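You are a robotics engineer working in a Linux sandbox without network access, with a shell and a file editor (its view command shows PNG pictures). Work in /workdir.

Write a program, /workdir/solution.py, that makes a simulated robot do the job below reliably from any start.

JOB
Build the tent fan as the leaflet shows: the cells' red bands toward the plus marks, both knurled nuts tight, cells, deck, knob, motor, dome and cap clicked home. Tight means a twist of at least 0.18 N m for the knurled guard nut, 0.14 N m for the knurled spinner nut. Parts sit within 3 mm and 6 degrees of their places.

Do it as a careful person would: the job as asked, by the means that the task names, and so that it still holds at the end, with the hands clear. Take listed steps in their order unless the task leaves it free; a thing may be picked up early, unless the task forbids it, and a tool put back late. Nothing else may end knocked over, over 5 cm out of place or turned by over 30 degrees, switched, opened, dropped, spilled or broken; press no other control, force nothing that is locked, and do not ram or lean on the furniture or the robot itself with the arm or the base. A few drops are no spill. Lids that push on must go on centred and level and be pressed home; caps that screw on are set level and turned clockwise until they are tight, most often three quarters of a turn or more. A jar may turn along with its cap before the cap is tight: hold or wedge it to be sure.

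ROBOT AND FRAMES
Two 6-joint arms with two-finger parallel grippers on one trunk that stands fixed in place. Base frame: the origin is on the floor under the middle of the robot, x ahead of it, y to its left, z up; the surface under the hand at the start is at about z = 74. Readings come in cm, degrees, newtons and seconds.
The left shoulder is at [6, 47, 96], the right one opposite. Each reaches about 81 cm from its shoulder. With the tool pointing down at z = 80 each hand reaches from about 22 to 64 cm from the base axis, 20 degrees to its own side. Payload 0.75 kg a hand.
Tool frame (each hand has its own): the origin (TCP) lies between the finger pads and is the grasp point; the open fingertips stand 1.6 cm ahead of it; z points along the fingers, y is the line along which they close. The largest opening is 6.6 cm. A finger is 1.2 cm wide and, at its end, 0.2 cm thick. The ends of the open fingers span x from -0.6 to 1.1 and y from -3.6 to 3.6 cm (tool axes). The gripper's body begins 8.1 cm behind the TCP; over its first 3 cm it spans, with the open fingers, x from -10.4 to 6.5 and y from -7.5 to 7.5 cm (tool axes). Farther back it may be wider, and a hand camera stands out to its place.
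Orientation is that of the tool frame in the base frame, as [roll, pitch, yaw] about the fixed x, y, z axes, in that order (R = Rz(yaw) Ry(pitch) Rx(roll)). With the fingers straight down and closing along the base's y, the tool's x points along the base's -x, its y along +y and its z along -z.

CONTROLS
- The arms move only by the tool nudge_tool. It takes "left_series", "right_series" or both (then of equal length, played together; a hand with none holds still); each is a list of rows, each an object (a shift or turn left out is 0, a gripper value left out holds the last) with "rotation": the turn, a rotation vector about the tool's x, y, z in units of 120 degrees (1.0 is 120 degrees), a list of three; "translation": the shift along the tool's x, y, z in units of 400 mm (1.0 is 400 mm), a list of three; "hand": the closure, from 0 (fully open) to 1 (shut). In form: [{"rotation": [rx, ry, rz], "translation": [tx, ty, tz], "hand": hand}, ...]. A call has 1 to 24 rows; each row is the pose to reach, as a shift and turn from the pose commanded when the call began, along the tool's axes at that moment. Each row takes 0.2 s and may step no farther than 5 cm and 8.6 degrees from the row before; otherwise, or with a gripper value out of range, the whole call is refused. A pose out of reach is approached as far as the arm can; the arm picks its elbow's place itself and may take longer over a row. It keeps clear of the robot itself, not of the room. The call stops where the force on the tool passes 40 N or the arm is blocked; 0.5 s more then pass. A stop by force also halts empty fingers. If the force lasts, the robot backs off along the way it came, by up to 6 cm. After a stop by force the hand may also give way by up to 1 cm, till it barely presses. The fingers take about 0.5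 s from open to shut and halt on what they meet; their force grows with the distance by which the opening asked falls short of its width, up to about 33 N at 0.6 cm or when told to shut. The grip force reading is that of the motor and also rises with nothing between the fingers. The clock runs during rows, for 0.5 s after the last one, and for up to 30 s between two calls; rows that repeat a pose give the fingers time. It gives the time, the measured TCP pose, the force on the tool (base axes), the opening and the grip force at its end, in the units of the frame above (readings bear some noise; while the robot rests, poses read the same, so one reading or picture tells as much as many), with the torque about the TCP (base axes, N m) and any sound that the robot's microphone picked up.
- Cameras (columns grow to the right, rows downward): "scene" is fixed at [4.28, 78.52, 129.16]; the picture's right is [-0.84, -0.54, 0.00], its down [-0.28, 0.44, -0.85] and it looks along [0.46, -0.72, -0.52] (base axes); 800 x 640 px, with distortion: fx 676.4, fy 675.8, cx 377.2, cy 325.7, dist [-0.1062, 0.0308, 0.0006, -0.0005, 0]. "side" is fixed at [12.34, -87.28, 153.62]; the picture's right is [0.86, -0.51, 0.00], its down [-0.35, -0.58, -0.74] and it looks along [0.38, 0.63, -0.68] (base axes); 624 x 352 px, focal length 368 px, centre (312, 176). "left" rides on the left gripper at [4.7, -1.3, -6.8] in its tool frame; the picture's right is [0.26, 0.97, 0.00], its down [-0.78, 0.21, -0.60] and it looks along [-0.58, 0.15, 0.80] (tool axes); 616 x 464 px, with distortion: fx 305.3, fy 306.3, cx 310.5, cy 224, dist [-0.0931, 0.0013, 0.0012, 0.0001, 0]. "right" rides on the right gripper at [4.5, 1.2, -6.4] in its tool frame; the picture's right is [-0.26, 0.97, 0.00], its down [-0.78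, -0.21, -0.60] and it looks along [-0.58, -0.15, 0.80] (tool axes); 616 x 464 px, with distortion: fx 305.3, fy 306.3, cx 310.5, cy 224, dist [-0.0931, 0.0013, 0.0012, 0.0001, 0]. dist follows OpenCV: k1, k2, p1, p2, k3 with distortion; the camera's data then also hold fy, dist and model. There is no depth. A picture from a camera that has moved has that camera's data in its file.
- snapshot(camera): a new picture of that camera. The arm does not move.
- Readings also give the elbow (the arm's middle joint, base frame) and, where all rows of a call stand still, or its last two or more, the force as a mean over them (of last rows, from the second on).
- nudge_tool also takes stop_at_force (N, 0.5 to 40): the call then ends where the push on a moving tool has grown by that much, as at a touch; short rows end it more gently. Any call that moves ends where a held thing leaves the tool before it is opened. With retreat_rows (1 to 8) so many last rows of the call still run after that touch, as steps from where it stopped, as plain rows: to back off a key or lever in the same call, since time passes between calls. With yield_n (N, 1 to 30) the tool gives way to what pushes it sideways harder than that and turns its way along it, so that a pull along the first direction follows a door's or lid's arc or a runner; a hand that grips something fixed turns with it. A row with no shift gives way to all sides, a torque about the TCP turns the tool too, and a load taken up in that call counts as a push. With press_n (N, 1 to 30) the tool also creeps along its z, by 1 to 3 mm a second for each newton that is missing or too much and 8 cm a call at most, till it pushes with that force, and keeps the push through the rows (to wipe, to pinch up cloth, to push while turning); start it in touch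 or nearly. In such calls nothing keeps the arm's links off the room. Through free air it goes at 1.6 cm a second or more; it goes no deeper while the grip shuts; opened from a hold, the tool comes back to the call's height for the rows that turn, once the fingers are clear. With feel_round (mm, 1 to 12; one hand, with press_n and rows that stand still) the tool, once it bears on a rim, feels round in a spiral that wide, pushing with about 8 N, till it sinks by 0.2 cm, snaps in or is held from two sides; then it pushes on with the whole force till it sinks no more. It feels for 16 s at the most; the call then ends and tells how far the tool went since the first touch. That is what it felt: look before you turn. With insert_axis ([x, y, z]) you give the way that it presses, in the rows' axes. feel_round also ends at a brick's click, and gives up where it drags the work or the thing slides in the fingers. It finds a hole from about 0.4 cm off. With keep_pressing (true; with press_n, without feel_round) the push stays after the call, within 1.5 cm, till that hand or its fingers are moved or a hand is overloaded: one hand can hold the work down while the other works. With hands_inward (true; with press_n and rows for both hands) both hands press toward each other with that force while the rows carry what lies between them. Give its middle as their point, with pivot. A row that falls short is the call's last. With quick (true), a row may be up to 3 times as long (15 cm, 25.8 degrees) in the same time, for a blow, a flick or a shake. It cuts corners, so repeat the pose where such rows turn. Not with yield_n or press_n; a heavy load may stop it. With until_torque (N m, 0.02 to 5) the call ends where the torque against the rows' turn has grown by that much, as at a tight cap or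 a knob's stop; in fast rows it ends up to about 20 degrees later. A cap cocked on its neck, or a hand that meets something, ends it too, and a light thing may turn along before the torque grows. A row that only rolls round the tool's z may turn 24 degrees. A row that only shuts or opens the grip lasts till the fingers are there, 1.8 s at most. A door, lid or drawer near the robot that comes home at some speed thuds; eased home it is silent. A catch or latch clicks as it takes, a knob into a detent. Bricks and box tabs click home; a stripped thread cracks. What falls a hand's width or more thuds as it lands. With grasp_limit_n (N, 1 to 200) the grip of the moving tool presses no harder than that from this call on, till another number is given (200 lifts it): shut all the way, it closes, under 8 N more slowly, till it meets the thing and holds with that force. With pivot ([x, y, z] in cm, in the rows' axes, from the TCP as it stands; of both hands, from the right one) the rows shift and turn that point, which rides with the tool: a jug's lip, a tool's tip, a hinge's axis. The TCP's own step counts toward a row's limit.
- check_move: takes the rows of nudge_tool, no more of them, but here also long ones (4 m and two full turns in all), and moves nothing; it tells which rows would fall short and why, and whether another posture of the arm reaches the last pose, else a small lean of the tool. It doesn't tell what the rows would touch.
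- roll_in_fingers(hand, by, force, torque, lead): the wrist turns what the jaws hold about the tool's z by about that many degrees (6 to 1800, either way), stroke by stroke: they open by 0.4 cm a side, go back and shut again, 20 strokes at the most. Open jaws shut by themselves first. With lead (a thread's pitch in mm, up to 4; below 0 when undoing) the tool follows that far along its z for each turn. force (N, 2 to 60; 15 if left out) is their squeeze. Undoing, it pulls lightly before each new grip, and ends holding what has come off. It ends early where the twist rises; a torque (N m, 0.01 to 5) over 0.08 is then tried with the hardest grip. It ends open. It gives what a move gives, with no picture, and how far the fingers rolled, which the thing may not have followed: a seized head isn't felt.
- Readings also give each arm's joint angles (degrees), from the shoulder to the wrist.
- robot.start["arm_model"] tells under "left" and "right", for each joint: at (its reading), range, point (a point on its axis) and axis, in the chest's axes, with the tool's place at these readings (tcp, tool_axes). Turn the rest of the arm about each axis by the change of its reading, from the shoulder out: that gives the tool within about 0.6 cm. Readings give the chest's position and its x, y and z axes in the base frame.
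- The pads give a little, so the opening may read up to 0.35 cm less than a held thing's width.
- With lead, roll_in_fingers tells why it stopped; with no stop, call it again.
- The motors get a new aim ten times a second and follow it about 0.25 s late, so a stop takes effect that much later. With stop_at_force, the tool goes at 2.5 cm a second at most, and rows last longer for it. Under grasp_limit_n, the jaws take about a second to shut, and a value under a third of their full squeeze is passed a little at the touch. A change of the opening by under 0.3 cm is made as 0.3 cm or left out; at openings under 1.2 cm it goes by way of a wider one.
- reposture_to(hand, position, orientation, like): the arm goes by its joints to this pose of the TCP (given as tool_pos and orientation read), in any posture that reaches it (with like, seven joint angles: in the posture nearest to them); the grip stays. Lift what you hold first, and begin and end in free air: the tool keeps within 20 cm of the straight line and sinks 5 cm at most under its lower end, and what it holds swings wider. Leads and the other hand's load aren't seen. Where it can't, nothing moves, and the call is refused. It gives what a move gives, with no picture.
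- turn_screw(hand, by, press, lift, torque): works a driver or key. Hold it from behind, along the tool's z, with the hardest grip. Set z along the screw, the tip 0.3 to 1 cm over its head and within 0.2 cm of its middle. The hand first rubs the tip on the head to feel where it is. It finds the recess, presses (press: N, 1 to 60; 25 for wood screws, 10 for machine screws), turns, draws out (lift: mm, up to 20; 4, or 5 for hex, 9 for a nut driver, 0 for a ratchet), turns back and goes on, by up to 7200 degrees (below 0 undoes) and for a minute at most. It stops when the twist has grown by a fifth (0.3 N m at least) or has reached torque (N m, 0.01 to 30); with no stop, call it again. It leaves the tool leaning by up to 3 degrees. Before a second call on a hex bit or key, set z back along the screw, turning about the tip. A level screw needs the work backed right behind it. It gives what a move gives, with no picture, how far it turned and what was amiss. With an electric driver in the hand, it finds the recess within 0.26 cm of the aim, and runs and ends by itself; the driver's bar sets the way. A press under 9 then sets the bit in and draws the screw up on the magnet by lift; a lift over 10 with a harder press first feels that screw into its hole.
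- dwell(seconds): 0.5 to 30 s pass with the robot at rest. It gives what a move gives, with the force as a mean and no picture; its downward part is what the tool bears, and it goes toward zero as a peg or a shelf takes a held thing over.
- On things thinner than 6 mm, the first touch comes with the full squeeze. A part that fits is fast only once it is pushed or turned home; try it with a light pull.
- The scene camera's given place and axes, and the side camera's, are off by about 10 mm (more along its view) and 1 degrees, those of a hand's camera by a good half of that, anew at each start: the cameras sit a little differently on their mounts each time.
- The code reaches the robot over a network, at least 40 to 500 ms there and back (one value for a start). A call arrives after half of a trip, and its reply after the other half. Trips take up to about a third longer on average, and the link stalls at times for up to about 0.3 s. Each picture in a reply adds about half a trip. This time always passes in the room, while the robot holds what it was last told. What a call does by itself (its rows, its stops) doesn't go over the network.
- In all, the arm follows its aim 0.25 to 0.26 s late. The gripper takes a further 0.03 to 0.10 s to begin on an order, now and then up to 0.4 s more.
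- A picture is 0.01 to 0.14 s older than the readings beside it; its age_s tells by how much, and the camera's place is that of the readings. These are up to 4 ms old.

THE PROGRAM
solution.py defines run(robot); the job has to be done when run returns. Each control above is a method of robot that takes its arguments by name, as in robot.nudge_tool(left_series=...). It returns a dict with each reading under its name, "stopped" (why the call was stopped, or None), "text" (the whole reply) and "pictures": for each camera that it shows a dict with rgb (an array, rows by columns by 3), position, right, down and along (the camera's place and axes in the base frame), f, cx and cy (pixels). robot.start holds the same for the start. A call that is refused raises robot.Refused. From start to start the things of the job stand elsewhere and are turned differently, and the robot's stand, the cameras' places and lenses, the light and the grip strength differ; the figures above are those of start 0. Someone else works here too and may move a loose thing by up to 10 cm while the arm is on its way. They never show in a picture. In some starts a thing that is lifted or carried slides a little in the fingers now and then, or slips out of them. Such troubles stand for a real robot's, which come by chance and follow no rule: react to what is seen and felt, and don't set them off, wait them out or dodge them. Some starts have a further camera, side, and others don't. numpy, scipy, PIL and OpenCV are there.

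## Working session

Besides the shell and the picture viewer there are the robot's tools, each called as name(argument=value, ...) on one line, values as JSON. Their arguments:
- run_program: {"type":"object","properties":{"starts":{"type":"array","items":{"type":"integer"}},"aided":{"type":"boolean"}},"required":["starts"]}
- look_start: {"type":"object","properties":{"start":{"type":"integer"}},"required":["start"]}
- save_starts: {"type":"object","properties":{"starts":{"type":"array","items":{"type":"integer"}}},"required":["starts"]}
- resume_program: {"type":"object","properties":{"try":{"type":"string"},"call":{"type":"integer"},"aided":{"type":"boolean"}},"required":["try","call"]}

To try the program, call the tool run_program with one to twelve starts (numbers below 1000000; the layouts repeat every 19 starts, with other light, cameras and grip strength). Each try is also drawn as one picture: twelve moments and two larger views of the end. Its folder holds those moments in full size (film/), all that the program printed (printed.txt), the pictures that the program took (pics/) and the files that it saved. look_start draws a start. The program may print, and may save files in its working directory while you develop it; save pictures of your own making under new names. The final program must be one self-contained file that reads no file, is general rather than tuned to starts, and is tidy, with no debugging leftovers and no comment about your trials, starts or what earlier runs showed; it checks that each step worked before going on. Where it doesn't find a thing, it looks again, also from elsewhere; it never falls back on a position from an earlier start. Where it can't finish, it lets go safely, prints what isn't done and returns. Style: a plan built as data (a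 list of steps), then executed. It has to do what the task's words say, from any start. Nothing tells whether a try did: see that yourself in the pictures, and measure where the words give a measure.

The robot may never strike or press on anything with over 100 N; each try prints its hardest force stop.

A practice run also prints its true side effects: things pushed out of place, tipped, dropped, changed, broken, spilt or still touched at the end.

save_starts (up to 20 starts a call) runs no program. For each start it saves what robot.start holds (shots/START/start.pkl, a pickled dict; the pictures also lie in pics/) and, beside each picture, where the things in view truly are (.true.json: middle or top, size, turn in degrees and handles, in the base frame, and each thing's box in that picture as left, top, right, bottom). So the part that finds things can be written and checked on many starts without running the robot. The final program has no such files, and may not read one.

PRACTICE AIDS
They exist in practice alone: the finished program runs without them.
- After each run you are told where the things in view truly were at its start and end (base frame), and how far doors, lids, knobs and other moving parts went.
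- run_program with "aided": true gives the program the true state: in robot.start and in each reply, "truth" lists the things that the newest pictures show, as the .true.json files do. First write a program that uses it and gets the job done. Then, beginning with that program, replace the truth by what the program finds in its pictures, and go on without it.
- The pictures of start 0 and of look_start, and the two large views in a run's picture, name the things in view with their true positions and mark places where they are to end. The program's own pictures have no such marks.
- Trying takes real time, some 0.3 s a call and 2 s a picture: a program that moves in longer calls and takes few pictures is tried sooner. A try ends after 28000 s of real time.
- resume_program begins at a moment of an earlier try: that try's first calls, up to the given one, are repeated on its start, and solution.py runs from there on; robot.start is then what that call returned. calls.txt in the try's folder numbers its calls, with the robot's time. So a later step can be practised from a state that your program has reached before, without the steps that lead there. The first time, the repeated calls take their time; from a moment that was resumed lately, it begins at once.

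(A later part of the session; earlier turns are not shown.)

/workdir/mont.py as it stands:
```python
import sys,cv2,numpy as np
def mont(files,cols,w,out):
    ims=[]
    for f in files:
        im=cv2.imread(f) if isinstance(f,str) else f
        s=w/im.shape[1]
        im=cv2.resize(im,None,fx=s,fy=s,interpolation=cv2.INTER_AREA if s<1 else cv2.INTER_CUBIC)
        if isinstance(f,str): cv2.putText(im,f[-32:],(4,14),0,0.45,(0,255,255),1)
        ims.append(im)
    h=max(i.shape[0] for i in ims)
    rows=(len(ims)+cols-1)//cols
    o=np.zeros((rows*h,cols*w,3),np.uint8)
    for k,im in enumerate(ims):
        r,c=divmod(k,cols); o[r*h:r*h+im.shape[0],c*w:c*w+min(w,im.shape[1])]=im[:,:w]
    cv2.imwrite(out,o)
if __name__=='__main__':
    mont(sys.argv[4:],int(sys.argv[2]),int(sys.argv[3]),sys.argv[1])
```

View /workdir/tmp/m1.png

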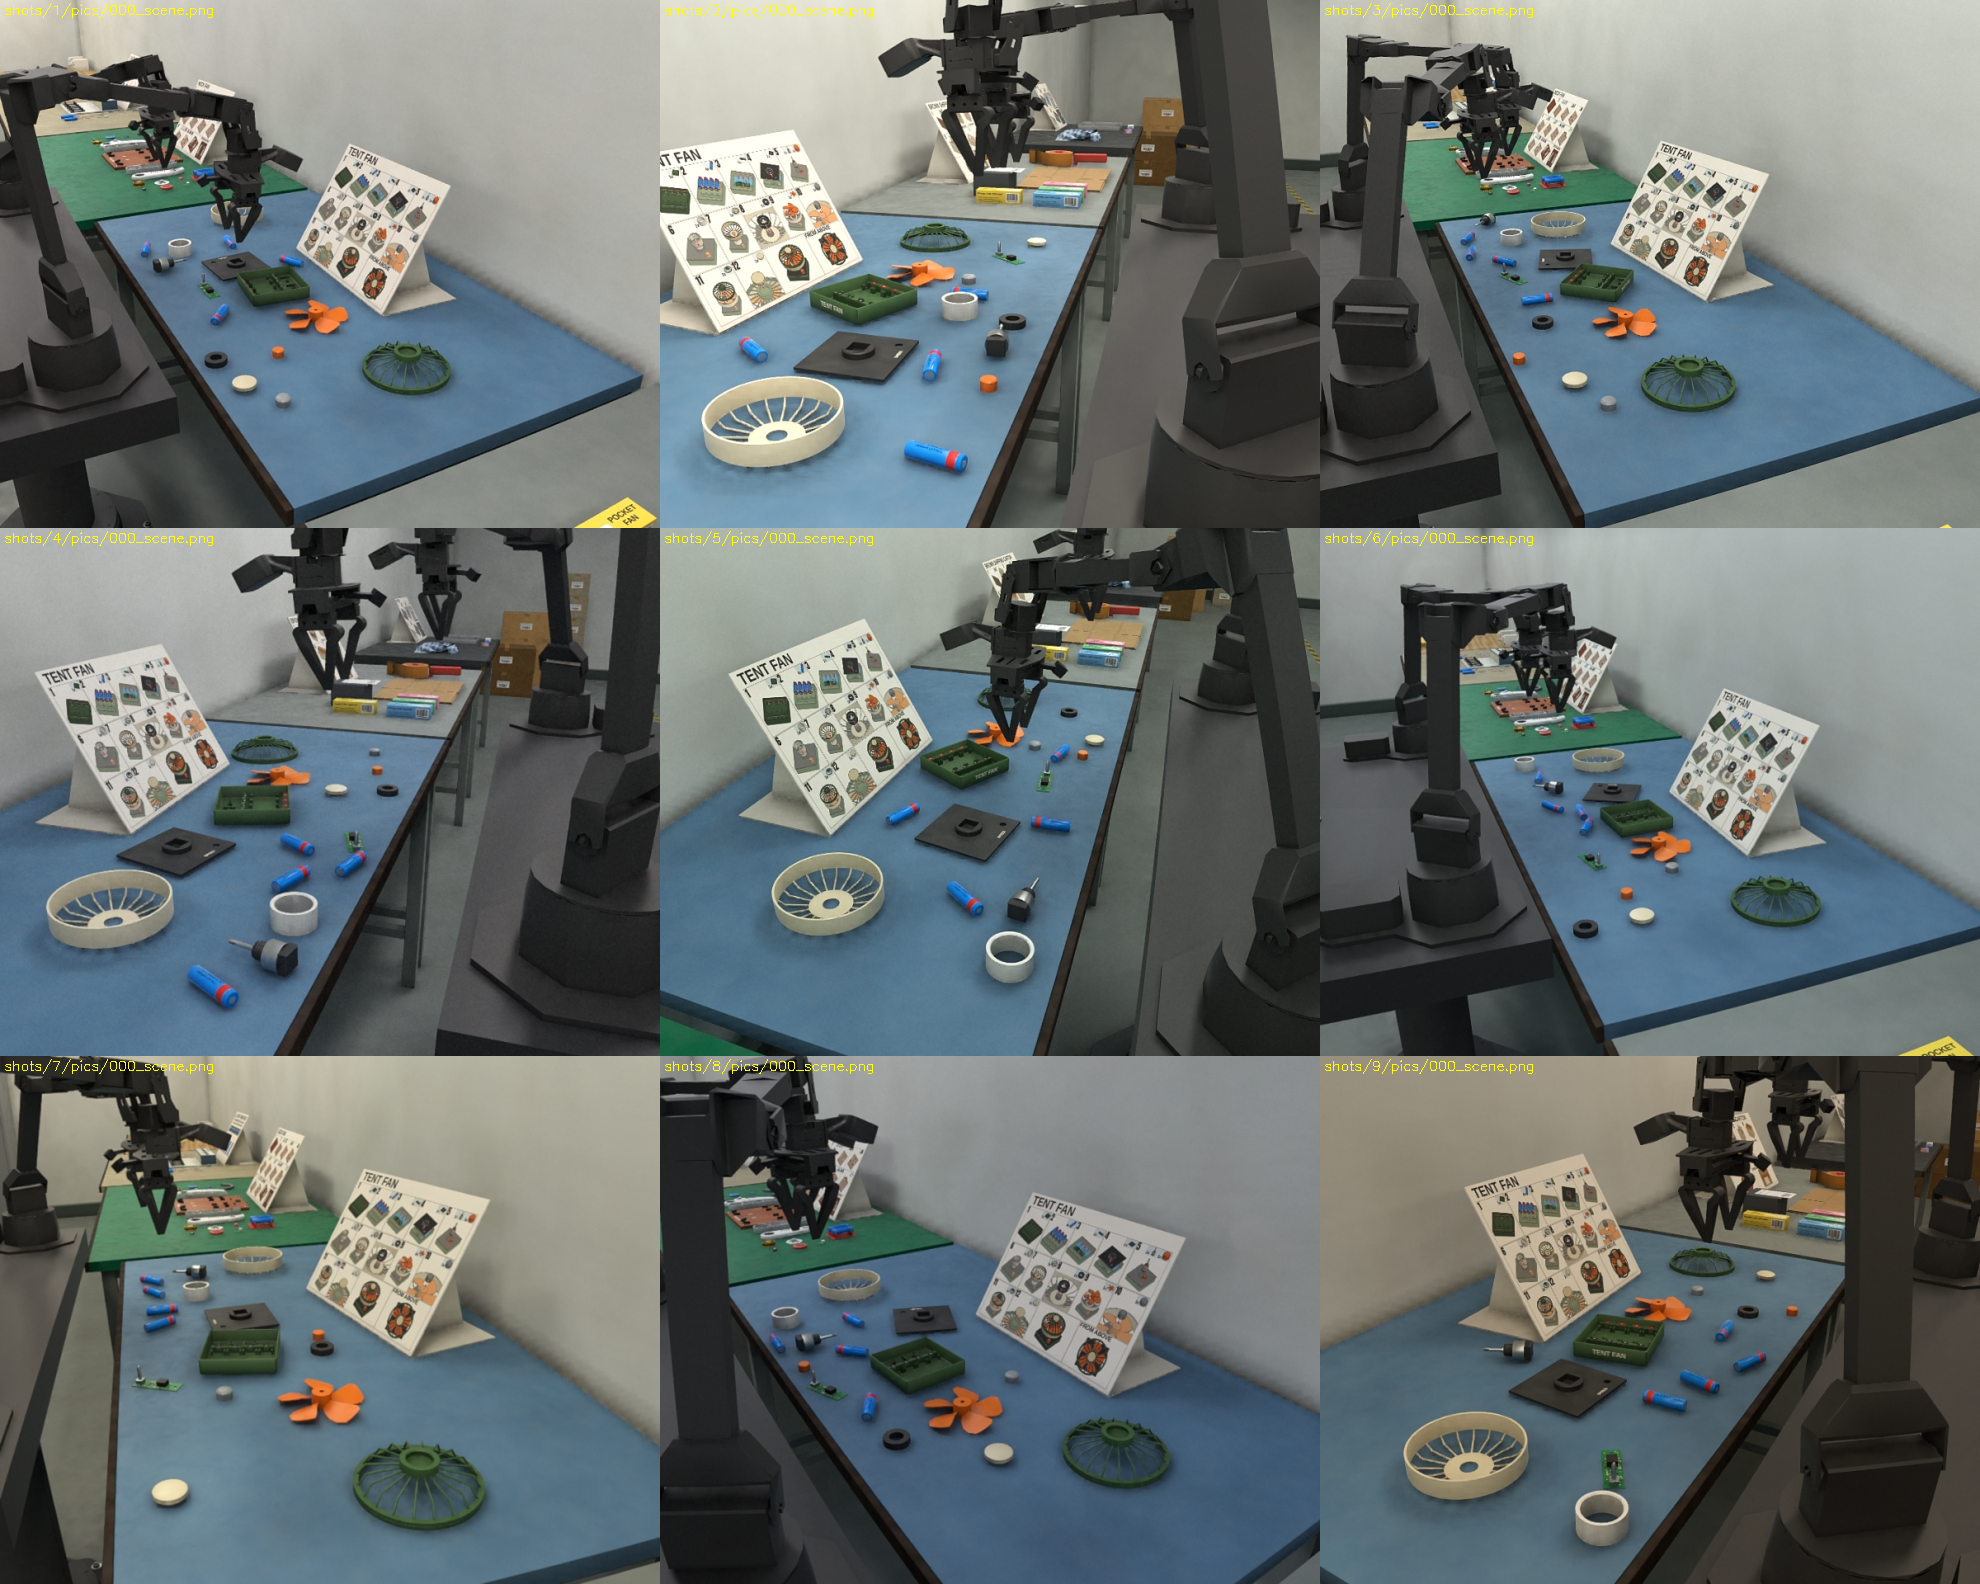

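View /workdir/tmp/m2.png

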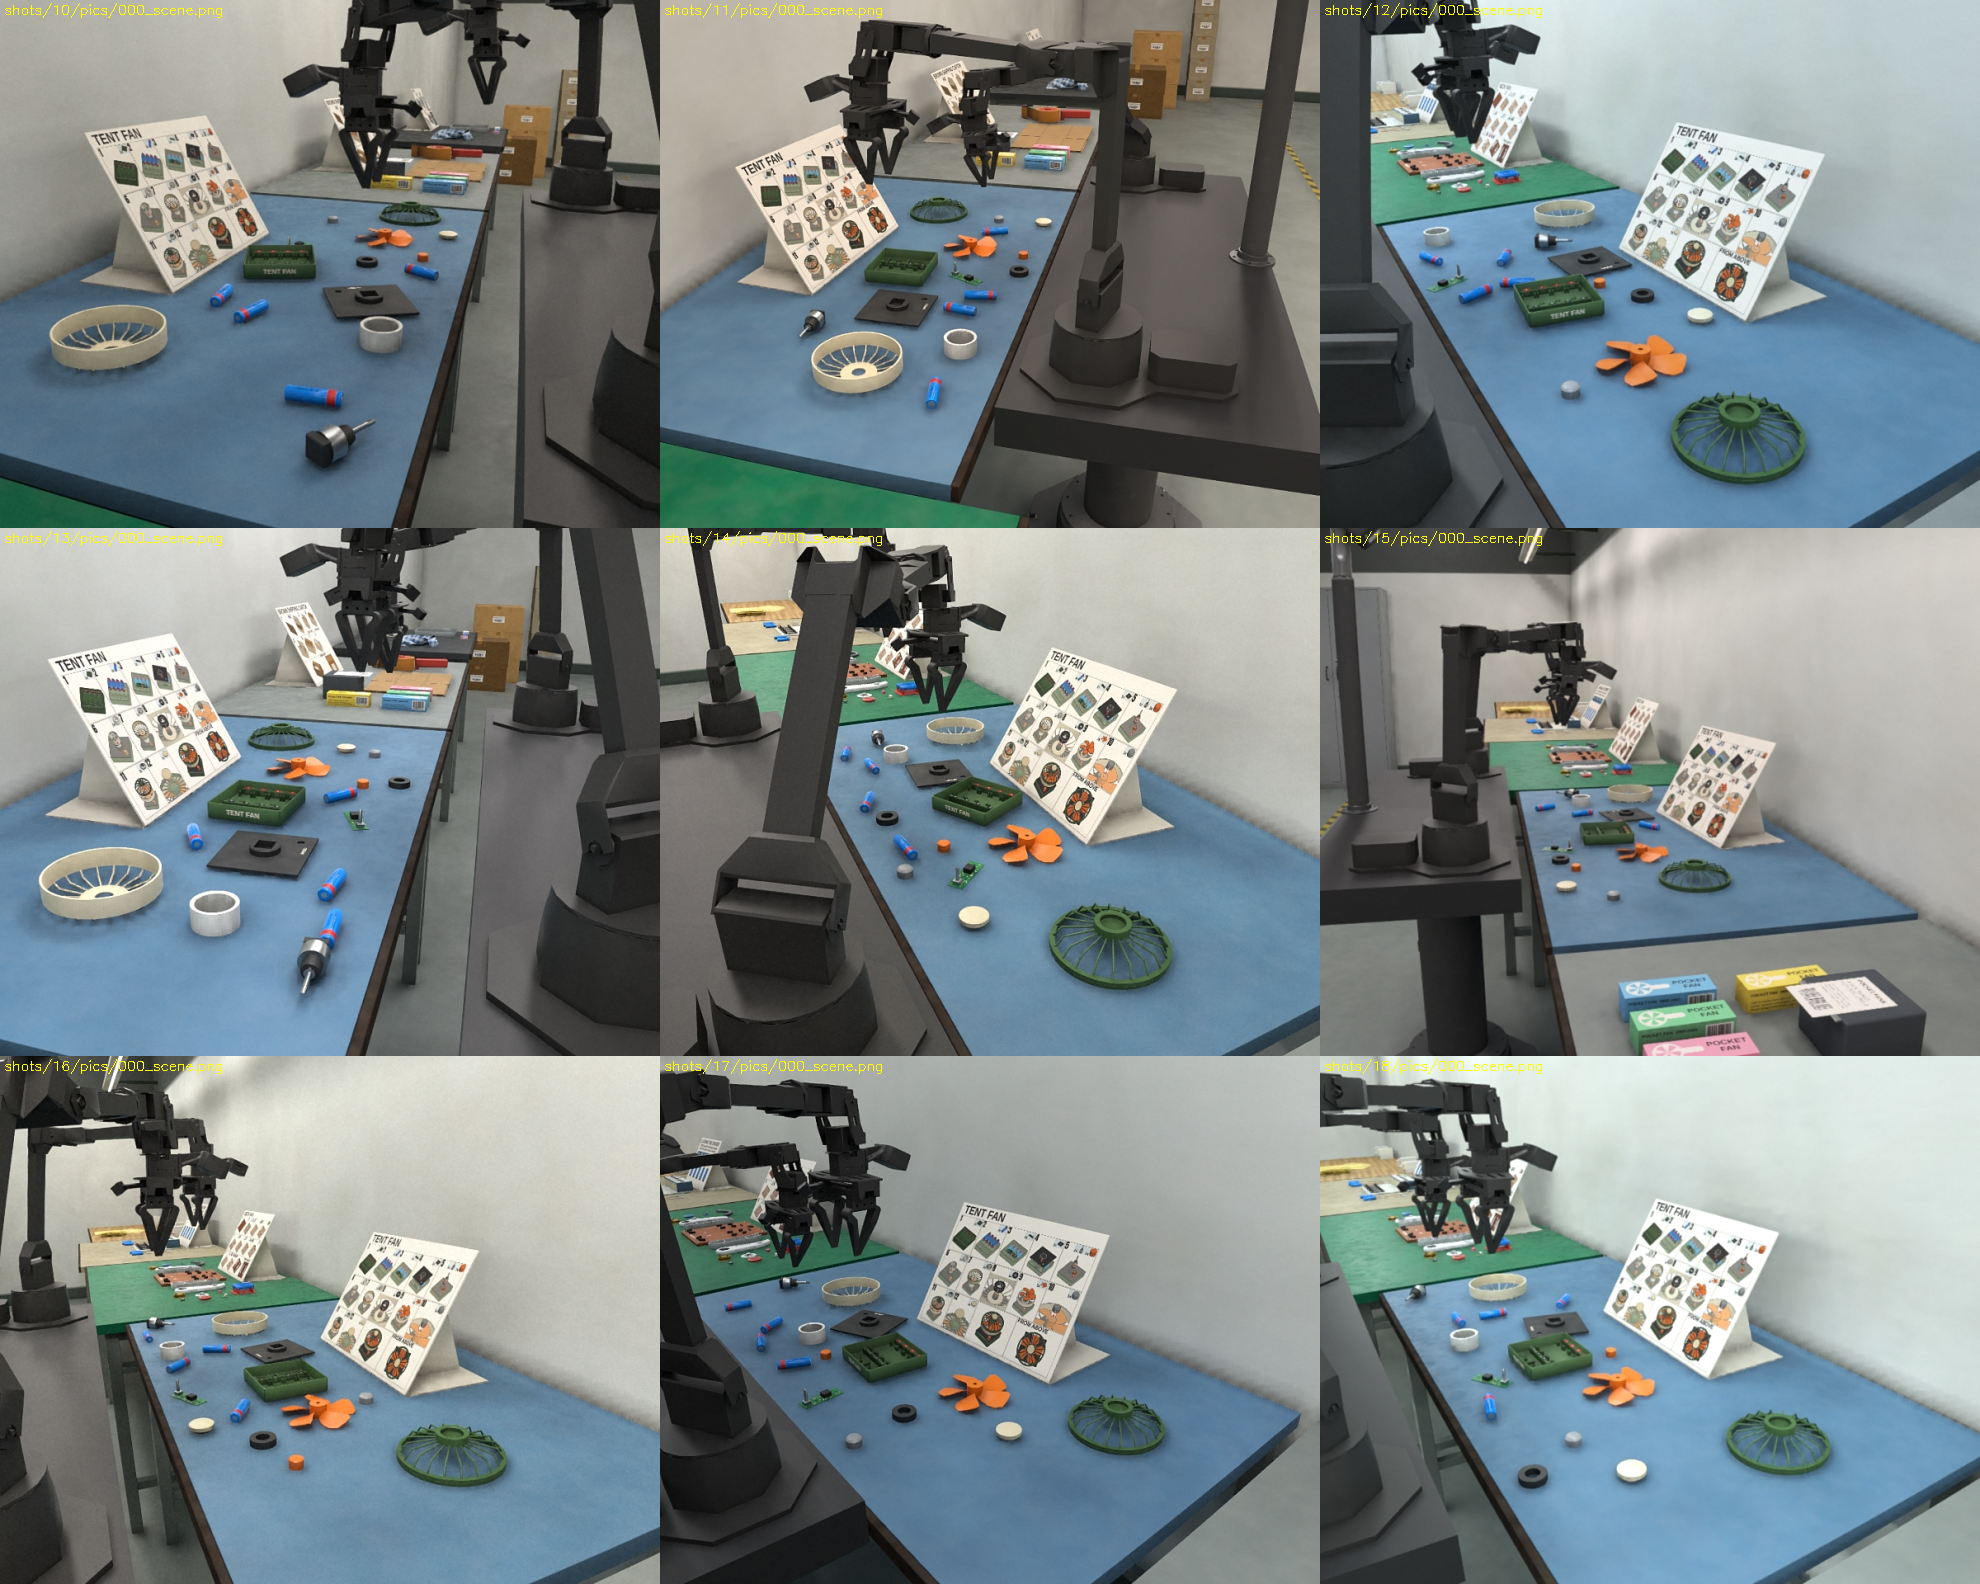

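look_start(start=2)

```text
t: 0.0
left_tool_pos: [32.68, 13.29, 102.74]
left_orientation: [179.3, -0.6, 179.9]
left_ft_force: [-0.7, 0.4, 0.0]
left_ft_torque: [0.02, -0.01, 0.0]
left_gripper_width: 6.6
left_grasp_force: 0.0
left_joint angles: [51.6, 14.6, 0.0, 77.0, 0.1, 89.3, 51.4]
left_elbow: [14.3, 36.59, 123.49]
right_tool_pos: [37.38, -18.42, 98.84]
right_orientation: [-179.3, -0.7, -179.8]
right_ft_force: [-0.3, -0.1, 0.1]
right_ft_torque: [-0.01, -0.01, -0.03]
right_gripper_width: 6.6
right_grasp_force: 0.0
right_joint angles: [42.3, 14.2, 0.0, 85.0, 0.0, 81.8, 42.1]
right_elbow: [15.7, -38.09, 123.62]
chest position: [0.01, 0.0, 96.01]
chest axes: [[1.0, 0.0004, 0.0], [-0.0004, 1.0, 0.0], [0.0, 0.0, 1.0]]
pictures: runs/002_start2/pics/000_scene.png, runs/002_start2/pics/000_right.png, runs/002_start2/pics/000_left.png, runs/002_start2/pics/000_side.png
```

```bash
cd /workdir; mkdir -p src; cat > src/ex_lib.py <<'E'
import math, time, pickle
import numpy as np, cv2
from scipy.spatial.transform import Rotation as Rot
np.set_printoptions(precision=2, suppress=True, linewidth=160)
def unit(v):
    v=np.asarray(v,float); return v/np.linalg.norm(v)
def rv(v): return Rot.from_rotvec(v).as_matrix()
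def lg(R): return Rot.from_matrix(R).as_rotvec()
def Rz(d): return rv([0,0,math.radians(d)])
DOWN=np.diag([-1.,1,-1])
def pose_of(r,h): return np.array(r[h+'_tool_pos'],float), Rot.from_euler('xyz',r[h+'_orientation'],degrees=True).as_matrix()
CAM={'left':(np.array([4.7,-1.3,-6.8]),np.array([[0.26,0.97,0],[-0.78,0.21,-0.6],[-0.58,0.15,0.8]]).T),
     'right':(np.array([4.5,1.2,-6.4]),np.array([[-0.26,0.97,0],[-0.78,-0.21,-0.6],[-0.58,-0.15,0.8]]).T)}
class Bot:
    def __init__(s,robot):
        s.r=robot; s.last=robot.start; s.cmd={h:pose_of(robot.start,h) for h in('left','right')}; s.n=0; s.log=[]
    def show(s,h,tag=''):
        r=s.last; p,R=pose_of(r,h); pc,Rc=s.cmd[h]
        print(f"{tag} t={r['t']} {h} p={p} err={p-pc} rot={np.degrees(lg(R@Rc.T))} F={r[h+'_ft_force']} T={r[h+'_ft_torque']} w={r[h+'_gripper_width']} g={r[h+'_grasp_force']} q={r[h+'_joint angles']} stop={r['stopped']}")
    def move(s,h,p,R=None,hand=None,step=3.0,rstep=8,hold=0,**kw):
        p=np.asarray(p,float)
        if R is None: R=s.cmd[h][1]
        while True:
            p0,R0=s.cmd[h]; d=R0.T@(p-p0); w=lg(R0.T@R)
            n=max(1,math.ceil(np.linalg.norm(d)/step),math.ceil(np.degrees(np.linalg.norm(w))/rstep))
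            m=min(n,24-hold)
            rows=[dict(translation=list(d*(i+1)/n/40),rotation=list(np.degrees(w)*(i+1)/n/120)) for i in range(m)]
            rows+=[dict(rows[-1]) for i in range(hold)]
            if hand is not None:
                for r in rows: r['hand']=hand
            s.last=s.r.nudge_tool(**{h+'_series':rows},**kw)
            s.cmd[h]=(p0+R0@d*m/n,R0@rv(w*m/n))
            if m==n or s.last['stopped']: break
        return s.last
    def snap(s,cam,tag):
        r=s.r.snapshot(camera=cam); s.n+=1
        cv2.imwrite(f'{tag}.png',r['pictures'][cam]['rgb'][:,:,::-1])
        pickle.dump(dict(r),open(f'{tag}.pkl','wb'))
        return r
    def cam_at(s,h,eye,target,down):
        a=unit(np.asarray(target,float)-eye); r=unit(np.cross(down,a)); d=np.cross(a,r)
        t,C=CAM[h]; U,_,V=np.linalg.svd(C); C=U@V
        R=np.array([r,d,a]).T@C.T
        return np.asarray(eye,float)-R@t,R
E
python3 - <<'E'
import pickle,numpy as np
s=pickle.load(open('/workdir/shots/0/start.pkl','rb'))
import cv2
def ray(p,u,v):
    K=np.array([[p['f'],0,p['cx']],[0,p.get('fy',p['f']),p['cy']],[0,0,1]])
    x=cv2.undistortPoints(np.array([[[u,v]]],float),K,np.array(p.get('dist',[0]*5),float))[0,0]
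    d=p['right']*x[0]+p['down']*x[1]+p['along']; return p['position'],d/np.linalg.norm(d)
def tri(rs):
    A=sum(np.eye(3)-np.outer(d,d) for o,d in rs); b=sum((np.eye(3)-np.outer(d,d))@o for o,d in rs); return np.linalg.solve(A,b)
P=s['pictures']
for a,b in [((200,134),(366,62)),((365,91),(454,123)),((277,301),(322,141)),((422,229),(394,212))]:
    print(tri([ray(P['scene'],*a),ray(P['side'],*b)]))
E
```

```text
[86.79046016  2.05500791 99.45676727]
[ 82.47746067 -39.40960738 100.05725987]
[71.43386959  3.22053907 72.86421499]
[ 68.31890966 -38.46268757  73.32114744]
```

```bash
cd /workdir; cat src/ex_lib.py > solution.py; cat >> solution.py <<'E'
def run(robot):
    b=Bot(robot); h='right'
    BL=np.array([71.4,3.2,73.8]); ex=unit([-3.1,-41.7,0]); ey=unit([15,-1.2,26]); n=np.cross(ex,ey); n=n*np.sign(-n[0])
    print(n, time.time())
    b.move(h,[45,-18,100])
    k=0
    for v,us in [(21,(7,16,25,35)),(13,(35,25,16,7)),(5,(7,16,25,35))]:
        for u in us:
            c=BL+ex*u+ey*v
            look=unit(-n+np.array([0.1,0.012*(21-u),0.15]))
            p,R=b.cam_at(h,c-look*15,c,ey)
            t=time.time()
            b.move(h,p,R); b.show(h,f'{u},{v}')
            t1=time.time()
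            r=b.snap(h,f'leaf{k:02d}'); k+=1
            print(t1-t,time.time()-t1, list(b.last['pictures'].keys()))
    print(b.last['text'])
    print(r['text'])
    b.move(h,[45,-18,100],DOWN)
E
```

```text
(no output)
```

run_program(starts=[0], aided=true)

```text
start 0: the program ran to its end; ended at 21 s after 26 calls; force stops 0; side effects: none; picture: runs/003_start0/film.png
truly, at the start (base frame, cm): tent fan base middle [48.9, -5.3, 75.5], turned 173.0 degrees; speed board middle [31.8, -26.1, 75.6], turned 35.0 degrees; lamp sleeve middle [32.1, 27.3, 75.4], turned -17.0 degrees; rear guard bowl middle [67.5, 27.8, 75.9], turned -94.0 degrees; propeller middle [58.6, -38.3, 75.2], turned 93.0 degrees; red-banded cell middle [40.0, 46.0, 74.9], turned -164.0 degrees; red-banded cell middle [33.2, 14.8, 74.9], turned 26.0 degrees; red-banded cell middle [40.2, 8.1, 74.9], turned -46.0 degrees; red-banded cell middle [31.8, 4.8, 74.9], turned -137.0 degrees; motor deck middle [51.5, 10.5, 74.9], turned -90.0 degrees; speed knob middle [59.9, -15.3, 74.7], turned -37.0 degrees; fan motor middle [44.1, 29.3, 75.6], turned 135.0 degrees; knurled guard nut middle [51.1, -23.2, 74.6], turned 59.0 degrees; knurled spinner nut middle [45.9, -35.5, 74.8], turned 30.0 degrees; domed guard middle [48.1, -58.6, 76.1], turned 72.0 degrees; hub cap middle [42.9, -27.6, 74.7], turned 50.0 degrees
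truly, at the end (base frame, cm): tent fan base middle [48.9, -5.3, 75.5], turned 173.0 degrees; speed board middle [31.8, -26.1, 75.6], turned 35.0 degrees; lamp sleeve middle [32.1, 27.3, 75.4], turned -17.0 degrees; rear guard bowl middle [67.5, 27.8, 75.9], turned -94.0 degrees; propeller middle [58.6, -38.3, 75.2], turned 93.0 degrees; red-banded cell middle [40.0, 46.0, 74.9], turned -164.0 degrees; red-banded cell middle [33.2, 14.8, 74.9], turned 26.0 degrees; red-banded cell middle [40.2, 8.1, 74.9], turned -46.0 degrees; red-banded cell middle [31.8, 4.8, 74.9], turned -137.0 degrees; motor deck middle [51.5, 10.5, 74.9], turned -90.0 degrees; speed knob middle [59.9, -15.3, 74.7], turned -37.0 degrees; fan motor middle [44.1, 29.3, 75.6], turned 135.0 degrees; knurled guard nut middle [51.1, -23.2, 74.6], turned 59.0 degrees; knurled spinner nut middle [45.9, -35.5, 74.8], turned 30.0 degrees; domed guard middle [48.1, -58.6, 76.1], turned 72.0 degrees; hub cap middle [42.9, -27.6, 74.7], turned 50.0 degrees
13 t=10.4 right p=[ 45.36 -28.37  94.28] err=[-24.03  -6.88   6.9 ] rot=[ -1.29  21.9  -10.95] F=[-5.5, -3.8, -0.7] T=[0.08, -0.15, 0.09] w=6.59 g=0.2 q=[31.4, 15.4, 0.0, 93.4, -14.4, 68.4, 36.7] stop=None
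0.60984206199646 0.4649190902709961 []
16,13 t=11.6 right p=[ 47.34 -20.35  93.49] err=[-22.68  -7.09   6.1 ] rot=[ -1.7   21.81 -10.82] F=[-6.5, -4.4, -1.5] T=[0.03, -0.13, 0.03] w=6.59 g=0.1 q=[37.0, 24.8, 0.0, 80.1, -11.0, 69.4, 37.1] stop=None
0.5011200904846191 0.7001082897186279 []
7,13 t=13.0 right p=[ 49.28 -12.32  92.61] err=[-21.44  -7.3    5.23] rot=[ -1.66  21.9  -10.97] F=[-7.4, -6.1, -1.4] T=[0.05, -0.13, 0.0] w=6.59 g=0.1 q=[41.2, 36.2, 0.0, 62.5, -7.4, 72.1, 36.5] stop=None
0.5472590923309326 0.4567995071411133 []
7,5 t=14.3 right p=[ 43.57 -11.23  86.62] err=[-23.15  -6.53   6.17] rot=[ -2.43  22.66 -11.02] F=[7.1, 7.3, -1.6] T=[-0.06, 0.12, -0.05] w=6.59 g=0.0 q=[46.6, 33.4, 0.0, 79.2, -8.9, 60.1, 43.9] stop=None
0.5437490940093994 0.45062851905822754 []
16,5 t=15.6 right p=[ 41.52 -19.07  87.91] err=[-24.5   -6.13   7.44] rot=[ -2.1   22.16 -10.63] F=[5.7, 5.2, -1.7] T=[-0.05, 0.14, -0.05] w=6.59 g=0.1 q=[43.0, 22.4, 0.0, 95.4, -12.8, 58.3, 45.9] stop=None
0.5038762092590332 0.45641565322875977 []
25,5 t=16.9 right p=[ 39.57 -26.82  88.83] err=[-25.82  -5.65   8.38] rot=[ -1.64  22.17 -10.86] F=[5.5, 3.7, -2.5] T=[0.13, -0.08, -0.01] w=6.59 g=0.0 q=[38.0, 13.4, 0.0, 107.9, -16.2, 58.3, 46.6] stop=None
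0.5080828666687012 0.6738317012786865 []
35,5 t=18.4 right p=[ 37.15 -35.72  89.68] err=[-27.62  -5.37   9.27] rot=[ -1.23  22.2  -10.77] F=[5.5, 2.8, -1.3] T=[0.04, 0.06, -0.01] w=6.59 g=0.0 q=[30.2, 3.9, 0.0, 120.0, -20.2, 58.5, 44.8] stop=None
0.6552045345306396 0.45021533966064453 []
t: 18.4
left_tool_pos: [33.31, 11.52, 104.16]
left_orientation: [179.2, -0.7, 179.8]
left_ft_force: [-0.1, -0.3, -1.2]
left_ft_torque: [-0.09, -0.08, 0.01]
left_gripper_width: 6.59
left_grasp_force: 0.0
left_joint angles: [52.4, 18.6, 0.0, 68.4, 0.1, 94.1, 52.1]
left_elbow: [15.29, 35.01, 122.5]
right_tool_pos: [37.15, -35.72, 89.68]
right_orientation: [-165.2, 8.8, 177.4]
right_ft_force: [5.5, 2.8, -1.3]
right_ft_torque: [0.04, 0.06, -0.01]
right_gripper_width: 6.59
right_grasp_force: 0.0
right_joint angles: [30.2, 3.9, 0.0, 120.0, -20.2, 58.5, 44.8]
right_elbow: [12.9, -42.99, 125.49]
right joints allow a turn about the tool's z of: [130.0, -220.0]
chest position: [-0.0, -0.01, 96.0]
chest axes: [[1.0, 0.0, 0.0], [0.0, 1.0, 0.0], [0.0, 0.0, 1.0]]
taken
```

```bash
cd /workdir/runs/003_start0; ls . pics film; head -12 printed.txt | cut -c1-260; head -8 calls.txt | cut -c1-300
```

```text
.:
calls.txt
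film
film.png
leaf00.pkl
leaf00.png
leaf01.pkl
leaf01.png
leaf02.pkl
leaf02.png
leaf03.pkl
leaf03.png
leaf04.pkl
leaf04.png
leaf05.pkl
leaf05.png
leaf06.pkl
leaf06.png
leaf07.pkl
leaf07.png
leaf08.pkl
leaf08.png
leaf09.pkl
leaf09.png
leaf10.pkl
leaf10.png
leaf11.pkl
leaf11.png
pics
printed.txt
solution.py

film:
00_0s.png
01_0s.png
02_6s.png
03_6s.png
04_6s.png
05_12s.png
06_12s.png
07_17s.png
08_17s.png
09_17s.png
10_21s.png
11_21s.png

pics:
000_left.json
000_left.png
000_right.json
000_right.png
000_scene.json
000_scene.png
000_side.json
000_side.png
003_right.json
003_right.png
005_right.json
005_right.png
008_right.json
008_right.png
010_right.json
010_right.png
012_right.json
012_right.png
014_right.json
014_right.png
017_right.json
017_right.png
019_right.json
019_right.png
021_right.json
021_right.png
023_right.json
023_right.png
026_right.json
026_right.png
028_right.json
028_right.png
[-0.86  0.06  0.5 ] 1798907101.1119452
7,21 t=3.5 right p=[ 55.73 -13.37  97.36] err=[-18.98  -8.03   3.06] rot=[ -2.02  22.65 -10.96] F=[-0.9, -1.2, -0.1] T=[-0.02, 0.16, -0.03] w=6.59 g=0.1 q=[36.0, 57.5, 0.0, 13.2, -6.0, 100.0, 28.0] stop=None
0.7448170185089111 0.5423057079315186 []
16,21 t=4.9 right p=[ 53.79 -21.16  97.39] err=[-20.22  -7.58   3.08] rot=[ -1.69  22.63 -10.98] F=[10.9, 6.7, 1.4] T=[-0.05, 0.09, 0.01] w=6.59 g=0.1 q=[31.8, 34.9, 0.0, 55.5, -9.4, 83.4, 29.3] stop=None
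0.60162353515625 0.4602048397064209 []
25,21 t=6.1 right p=[ 51.84 -29.21  98.38] err=[-21.54  -7.4    4.08] rot=[ -1.5   22.89 -10.88] F=[9.4, 4.6, 1.0] T=[-0.03, 0.16, -0.05] w=6.59 g=0.1 q=[26.3, 24.5, 0.0, 71.3, -12.8, 80.8, 28.0] stop=None
0.5223500728607178 0.6989326477050781 []
35,21 t=7.6 right p=[ 49.56 -38.02  99.22] err=[-23.2   -7.03   4.97] rot=[ -1.33  22.7  -10.89] F=[8.3, 2.9, 1.5] T=[-0.05, 0.14, -0.06] w=6.59 g=0.1 q=[19.1, 15.7, 0.0, 83.8, -17.2, 79.0, 26.0] stop=None
0.6204433441162109 0.5164287090301514 []
35,13 t=8.9 right p=[ 43.45 -36.95  94.36] err=[-25.32  -6.28   7.03] rot=[ -1.46  22.59 -10.73] F=[6.6, 3.7, 0.0] T=[-0.02, 0.14, -0.07] w=6.59 g=0.1 q=[23.8, 8.5, 0.0, 103.7, -18.5, 68.2, 34.4] stop=None
0.5290496349334717 0.4708547592163086 []
25,13 t=10.4 right p=[ 45.36 -28.37  94.28] err=[-24.03  -6.88   6.9 ] rot=[ -1.29  21.9  -10.95] F=[-5.5, -3.8, -0.7] T=[0.08, -0.15, 0.09] w=6.59 g=0.2 q=[31.4, 15.4, 0.0, 93.4, -14.4, 68.4, 36.7] stop=None
1 1.8 s nudge_tool
2 3.5 s nudge_tool
3 3.5 s snapshot
4 4.9 s nudge_tool
5 4.9 s snapshot
6 6.1 s nudge_tool
7 6.2 s snapshot
8 7.6 s nudge_tool
```

```bash
cd /workdir; python3 -c "
import cv2
from mont import mont
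mont([cv2.imread(f'runs/003_start0/leaf{k:02d}.png')[::-1,::-1].copy() for k in range(4)],2,900,'tmp/m.png')"
```

```text
(no output)
```

View /workdir/tmp/m.png

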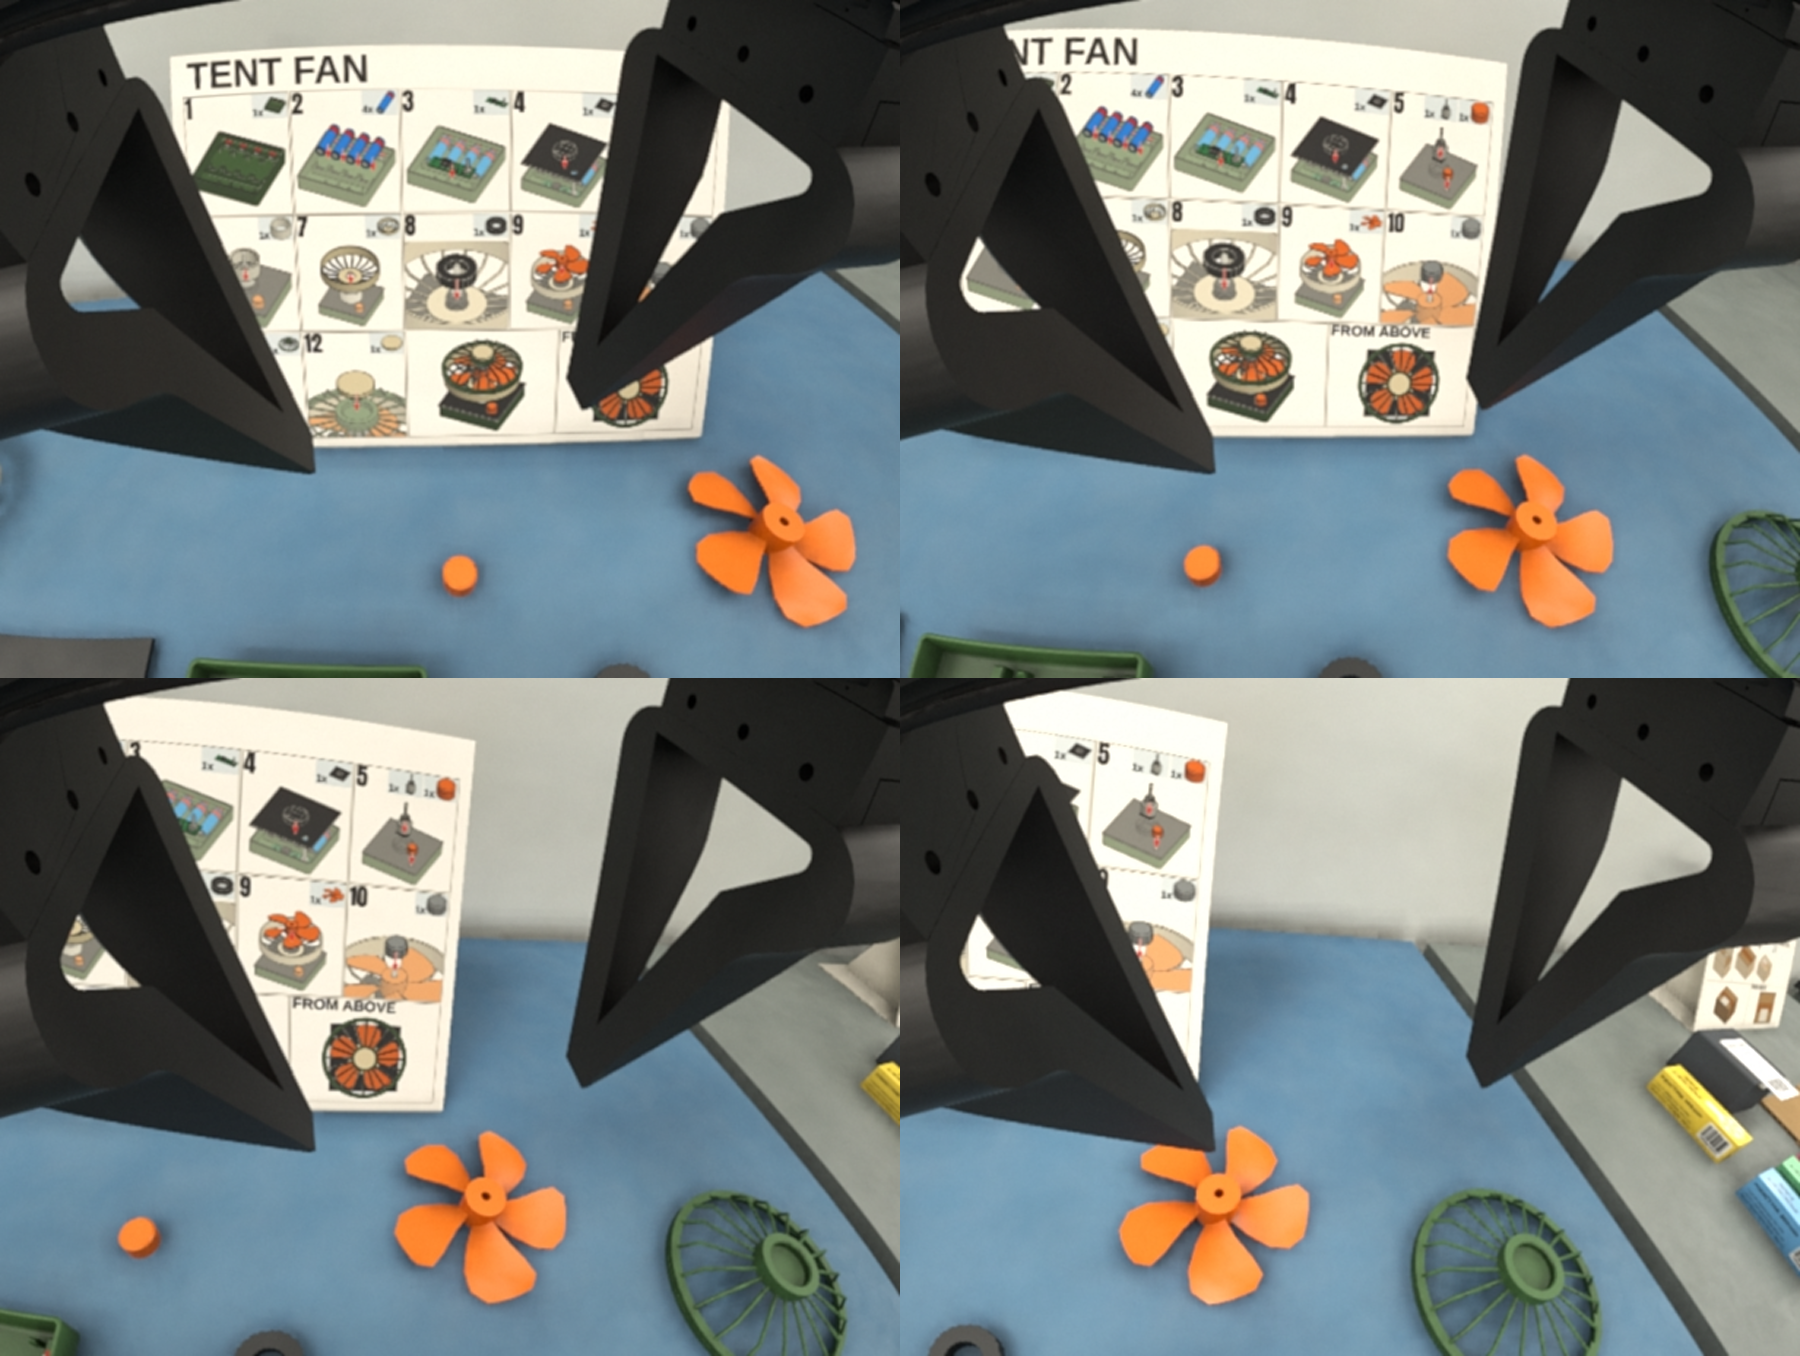

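```bash
cd /workdir; cat >> src/ex_lib.py <<'E'
SIDE={'left':-1,'right':1}
L1,L2,L3,BEND=30.59,30.0,19.97,math.radians(11.25)
LIM=np.array([[-175,175],[-104,70],[2,178],[-175,175],[-105,126],[-175,175]],float)
def Ry_(a): return rv([0,a,0])
def Rz_(a): return rv([0,0,a])
def fk(h,q):
    s=SIDE[h]; q=np.radians(q); sh=np.array([6,-47*s,96.]); A=Rz_(s*q[0])
    e=sh+A@Ry_(q[1]+BEND)@[0,0,L1]; F=A@Ry_(q[1]+q[2]); w=e+F[:,2]*L2
    R=F@Rz_(s*q[3])@Ry_(q[4])@Rz_(s*q[5]); return w+R[:,2]*L3,R
def ik(h,p,R):
    s=SIDE[h]; w=np.asarray(p,float)-R[:,2]*L3-[6,-47*s,96.]
    az=math.atan2(w[1],w[0]); r=math.hypot(w[0],w[1]); d=math.hypot(r,w[2])
    c=(d*d-L1*L1-L2*L2)/(2*L1*L2)
    if abs(c)>1: return None
    k=math.acos(c); a=math.atan2(r,w[2])-math.atan2(L2*math.sin(k),L1+L2*c)
    q2=a-BEND; q3=k+BEND
    W=(Rz_(az)@Ry_(q2+q3)).T@R
    q5=math.acos(np.clip(W[2,2],-1,1)); q4=math.atan2(W[1,2],W[0,2]); q6=math.atan2(W[2,1],-W[2,0])
    q=np.degrees([s*az,q2,q3,s*q4,q5,s*q6])
    return q
def ok(h,p,R,m=3):
    q=ik(h,p,R)
    return q is not None and np.all(q>LIM[:,0]+m) and np.all(q<LIM[:,1]-m) and q[2]>11.25+8
def joints(r,h): return np.delete(np.array(r[h+'_joint angles'],float),2)
E
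python3 - <<'E'
import sys; sys.path.insert(0,'/workdir/src')
from ex_lib import *
import glob
for f in sorted(glob.glob('/workdir/runs/003_start0/leaf*.pkl'))[::2]+[f'/workdir/shots/{k}/start.pkl' for k in range(5)]:
    r=pickle.load(open(f,'rb'))
    for h in ('left','right'):
        p,R=pose_of(r,h); q=joints(r,h); p2,R2=fk(h,q)
        print(h,p2-p,np.degrees(lg(R2@R.T)),ik(h,p,R)-q)
for k in range(19):
    r=pickle.load(open(f'/workdir/shots/{k}/start.pkl','rb'))
    o=[]
    for h in ('left','right'):
        p,R=pose_of(r,h); c=r['pictures'][h]
        o.append((R.T@(c['position']-p),R.T@c['along'],c['f'],c['cx'],c['cy'],c['dist'][0],c['rgb'].shape))
    print(k,o[0],o[1][:3],r['arm_model']['left']['point'][1],r['chest position'])
E
```

```text
Traceback (most recent call last):
  File "<stdin>", line 7, in <module>
  File "/workdir/src/ex_lib.py", line 11, in pose_of
    def pose_of(r,h): return np.array(r[h+'_tool_pos'],float), Rot.from_euler('xyz',r[h+'_orientation'],degrees=True).as_matrix()
                                      ~^^^^^^^^^^^^^^^
KeyError: 'left_tool_pos'
```

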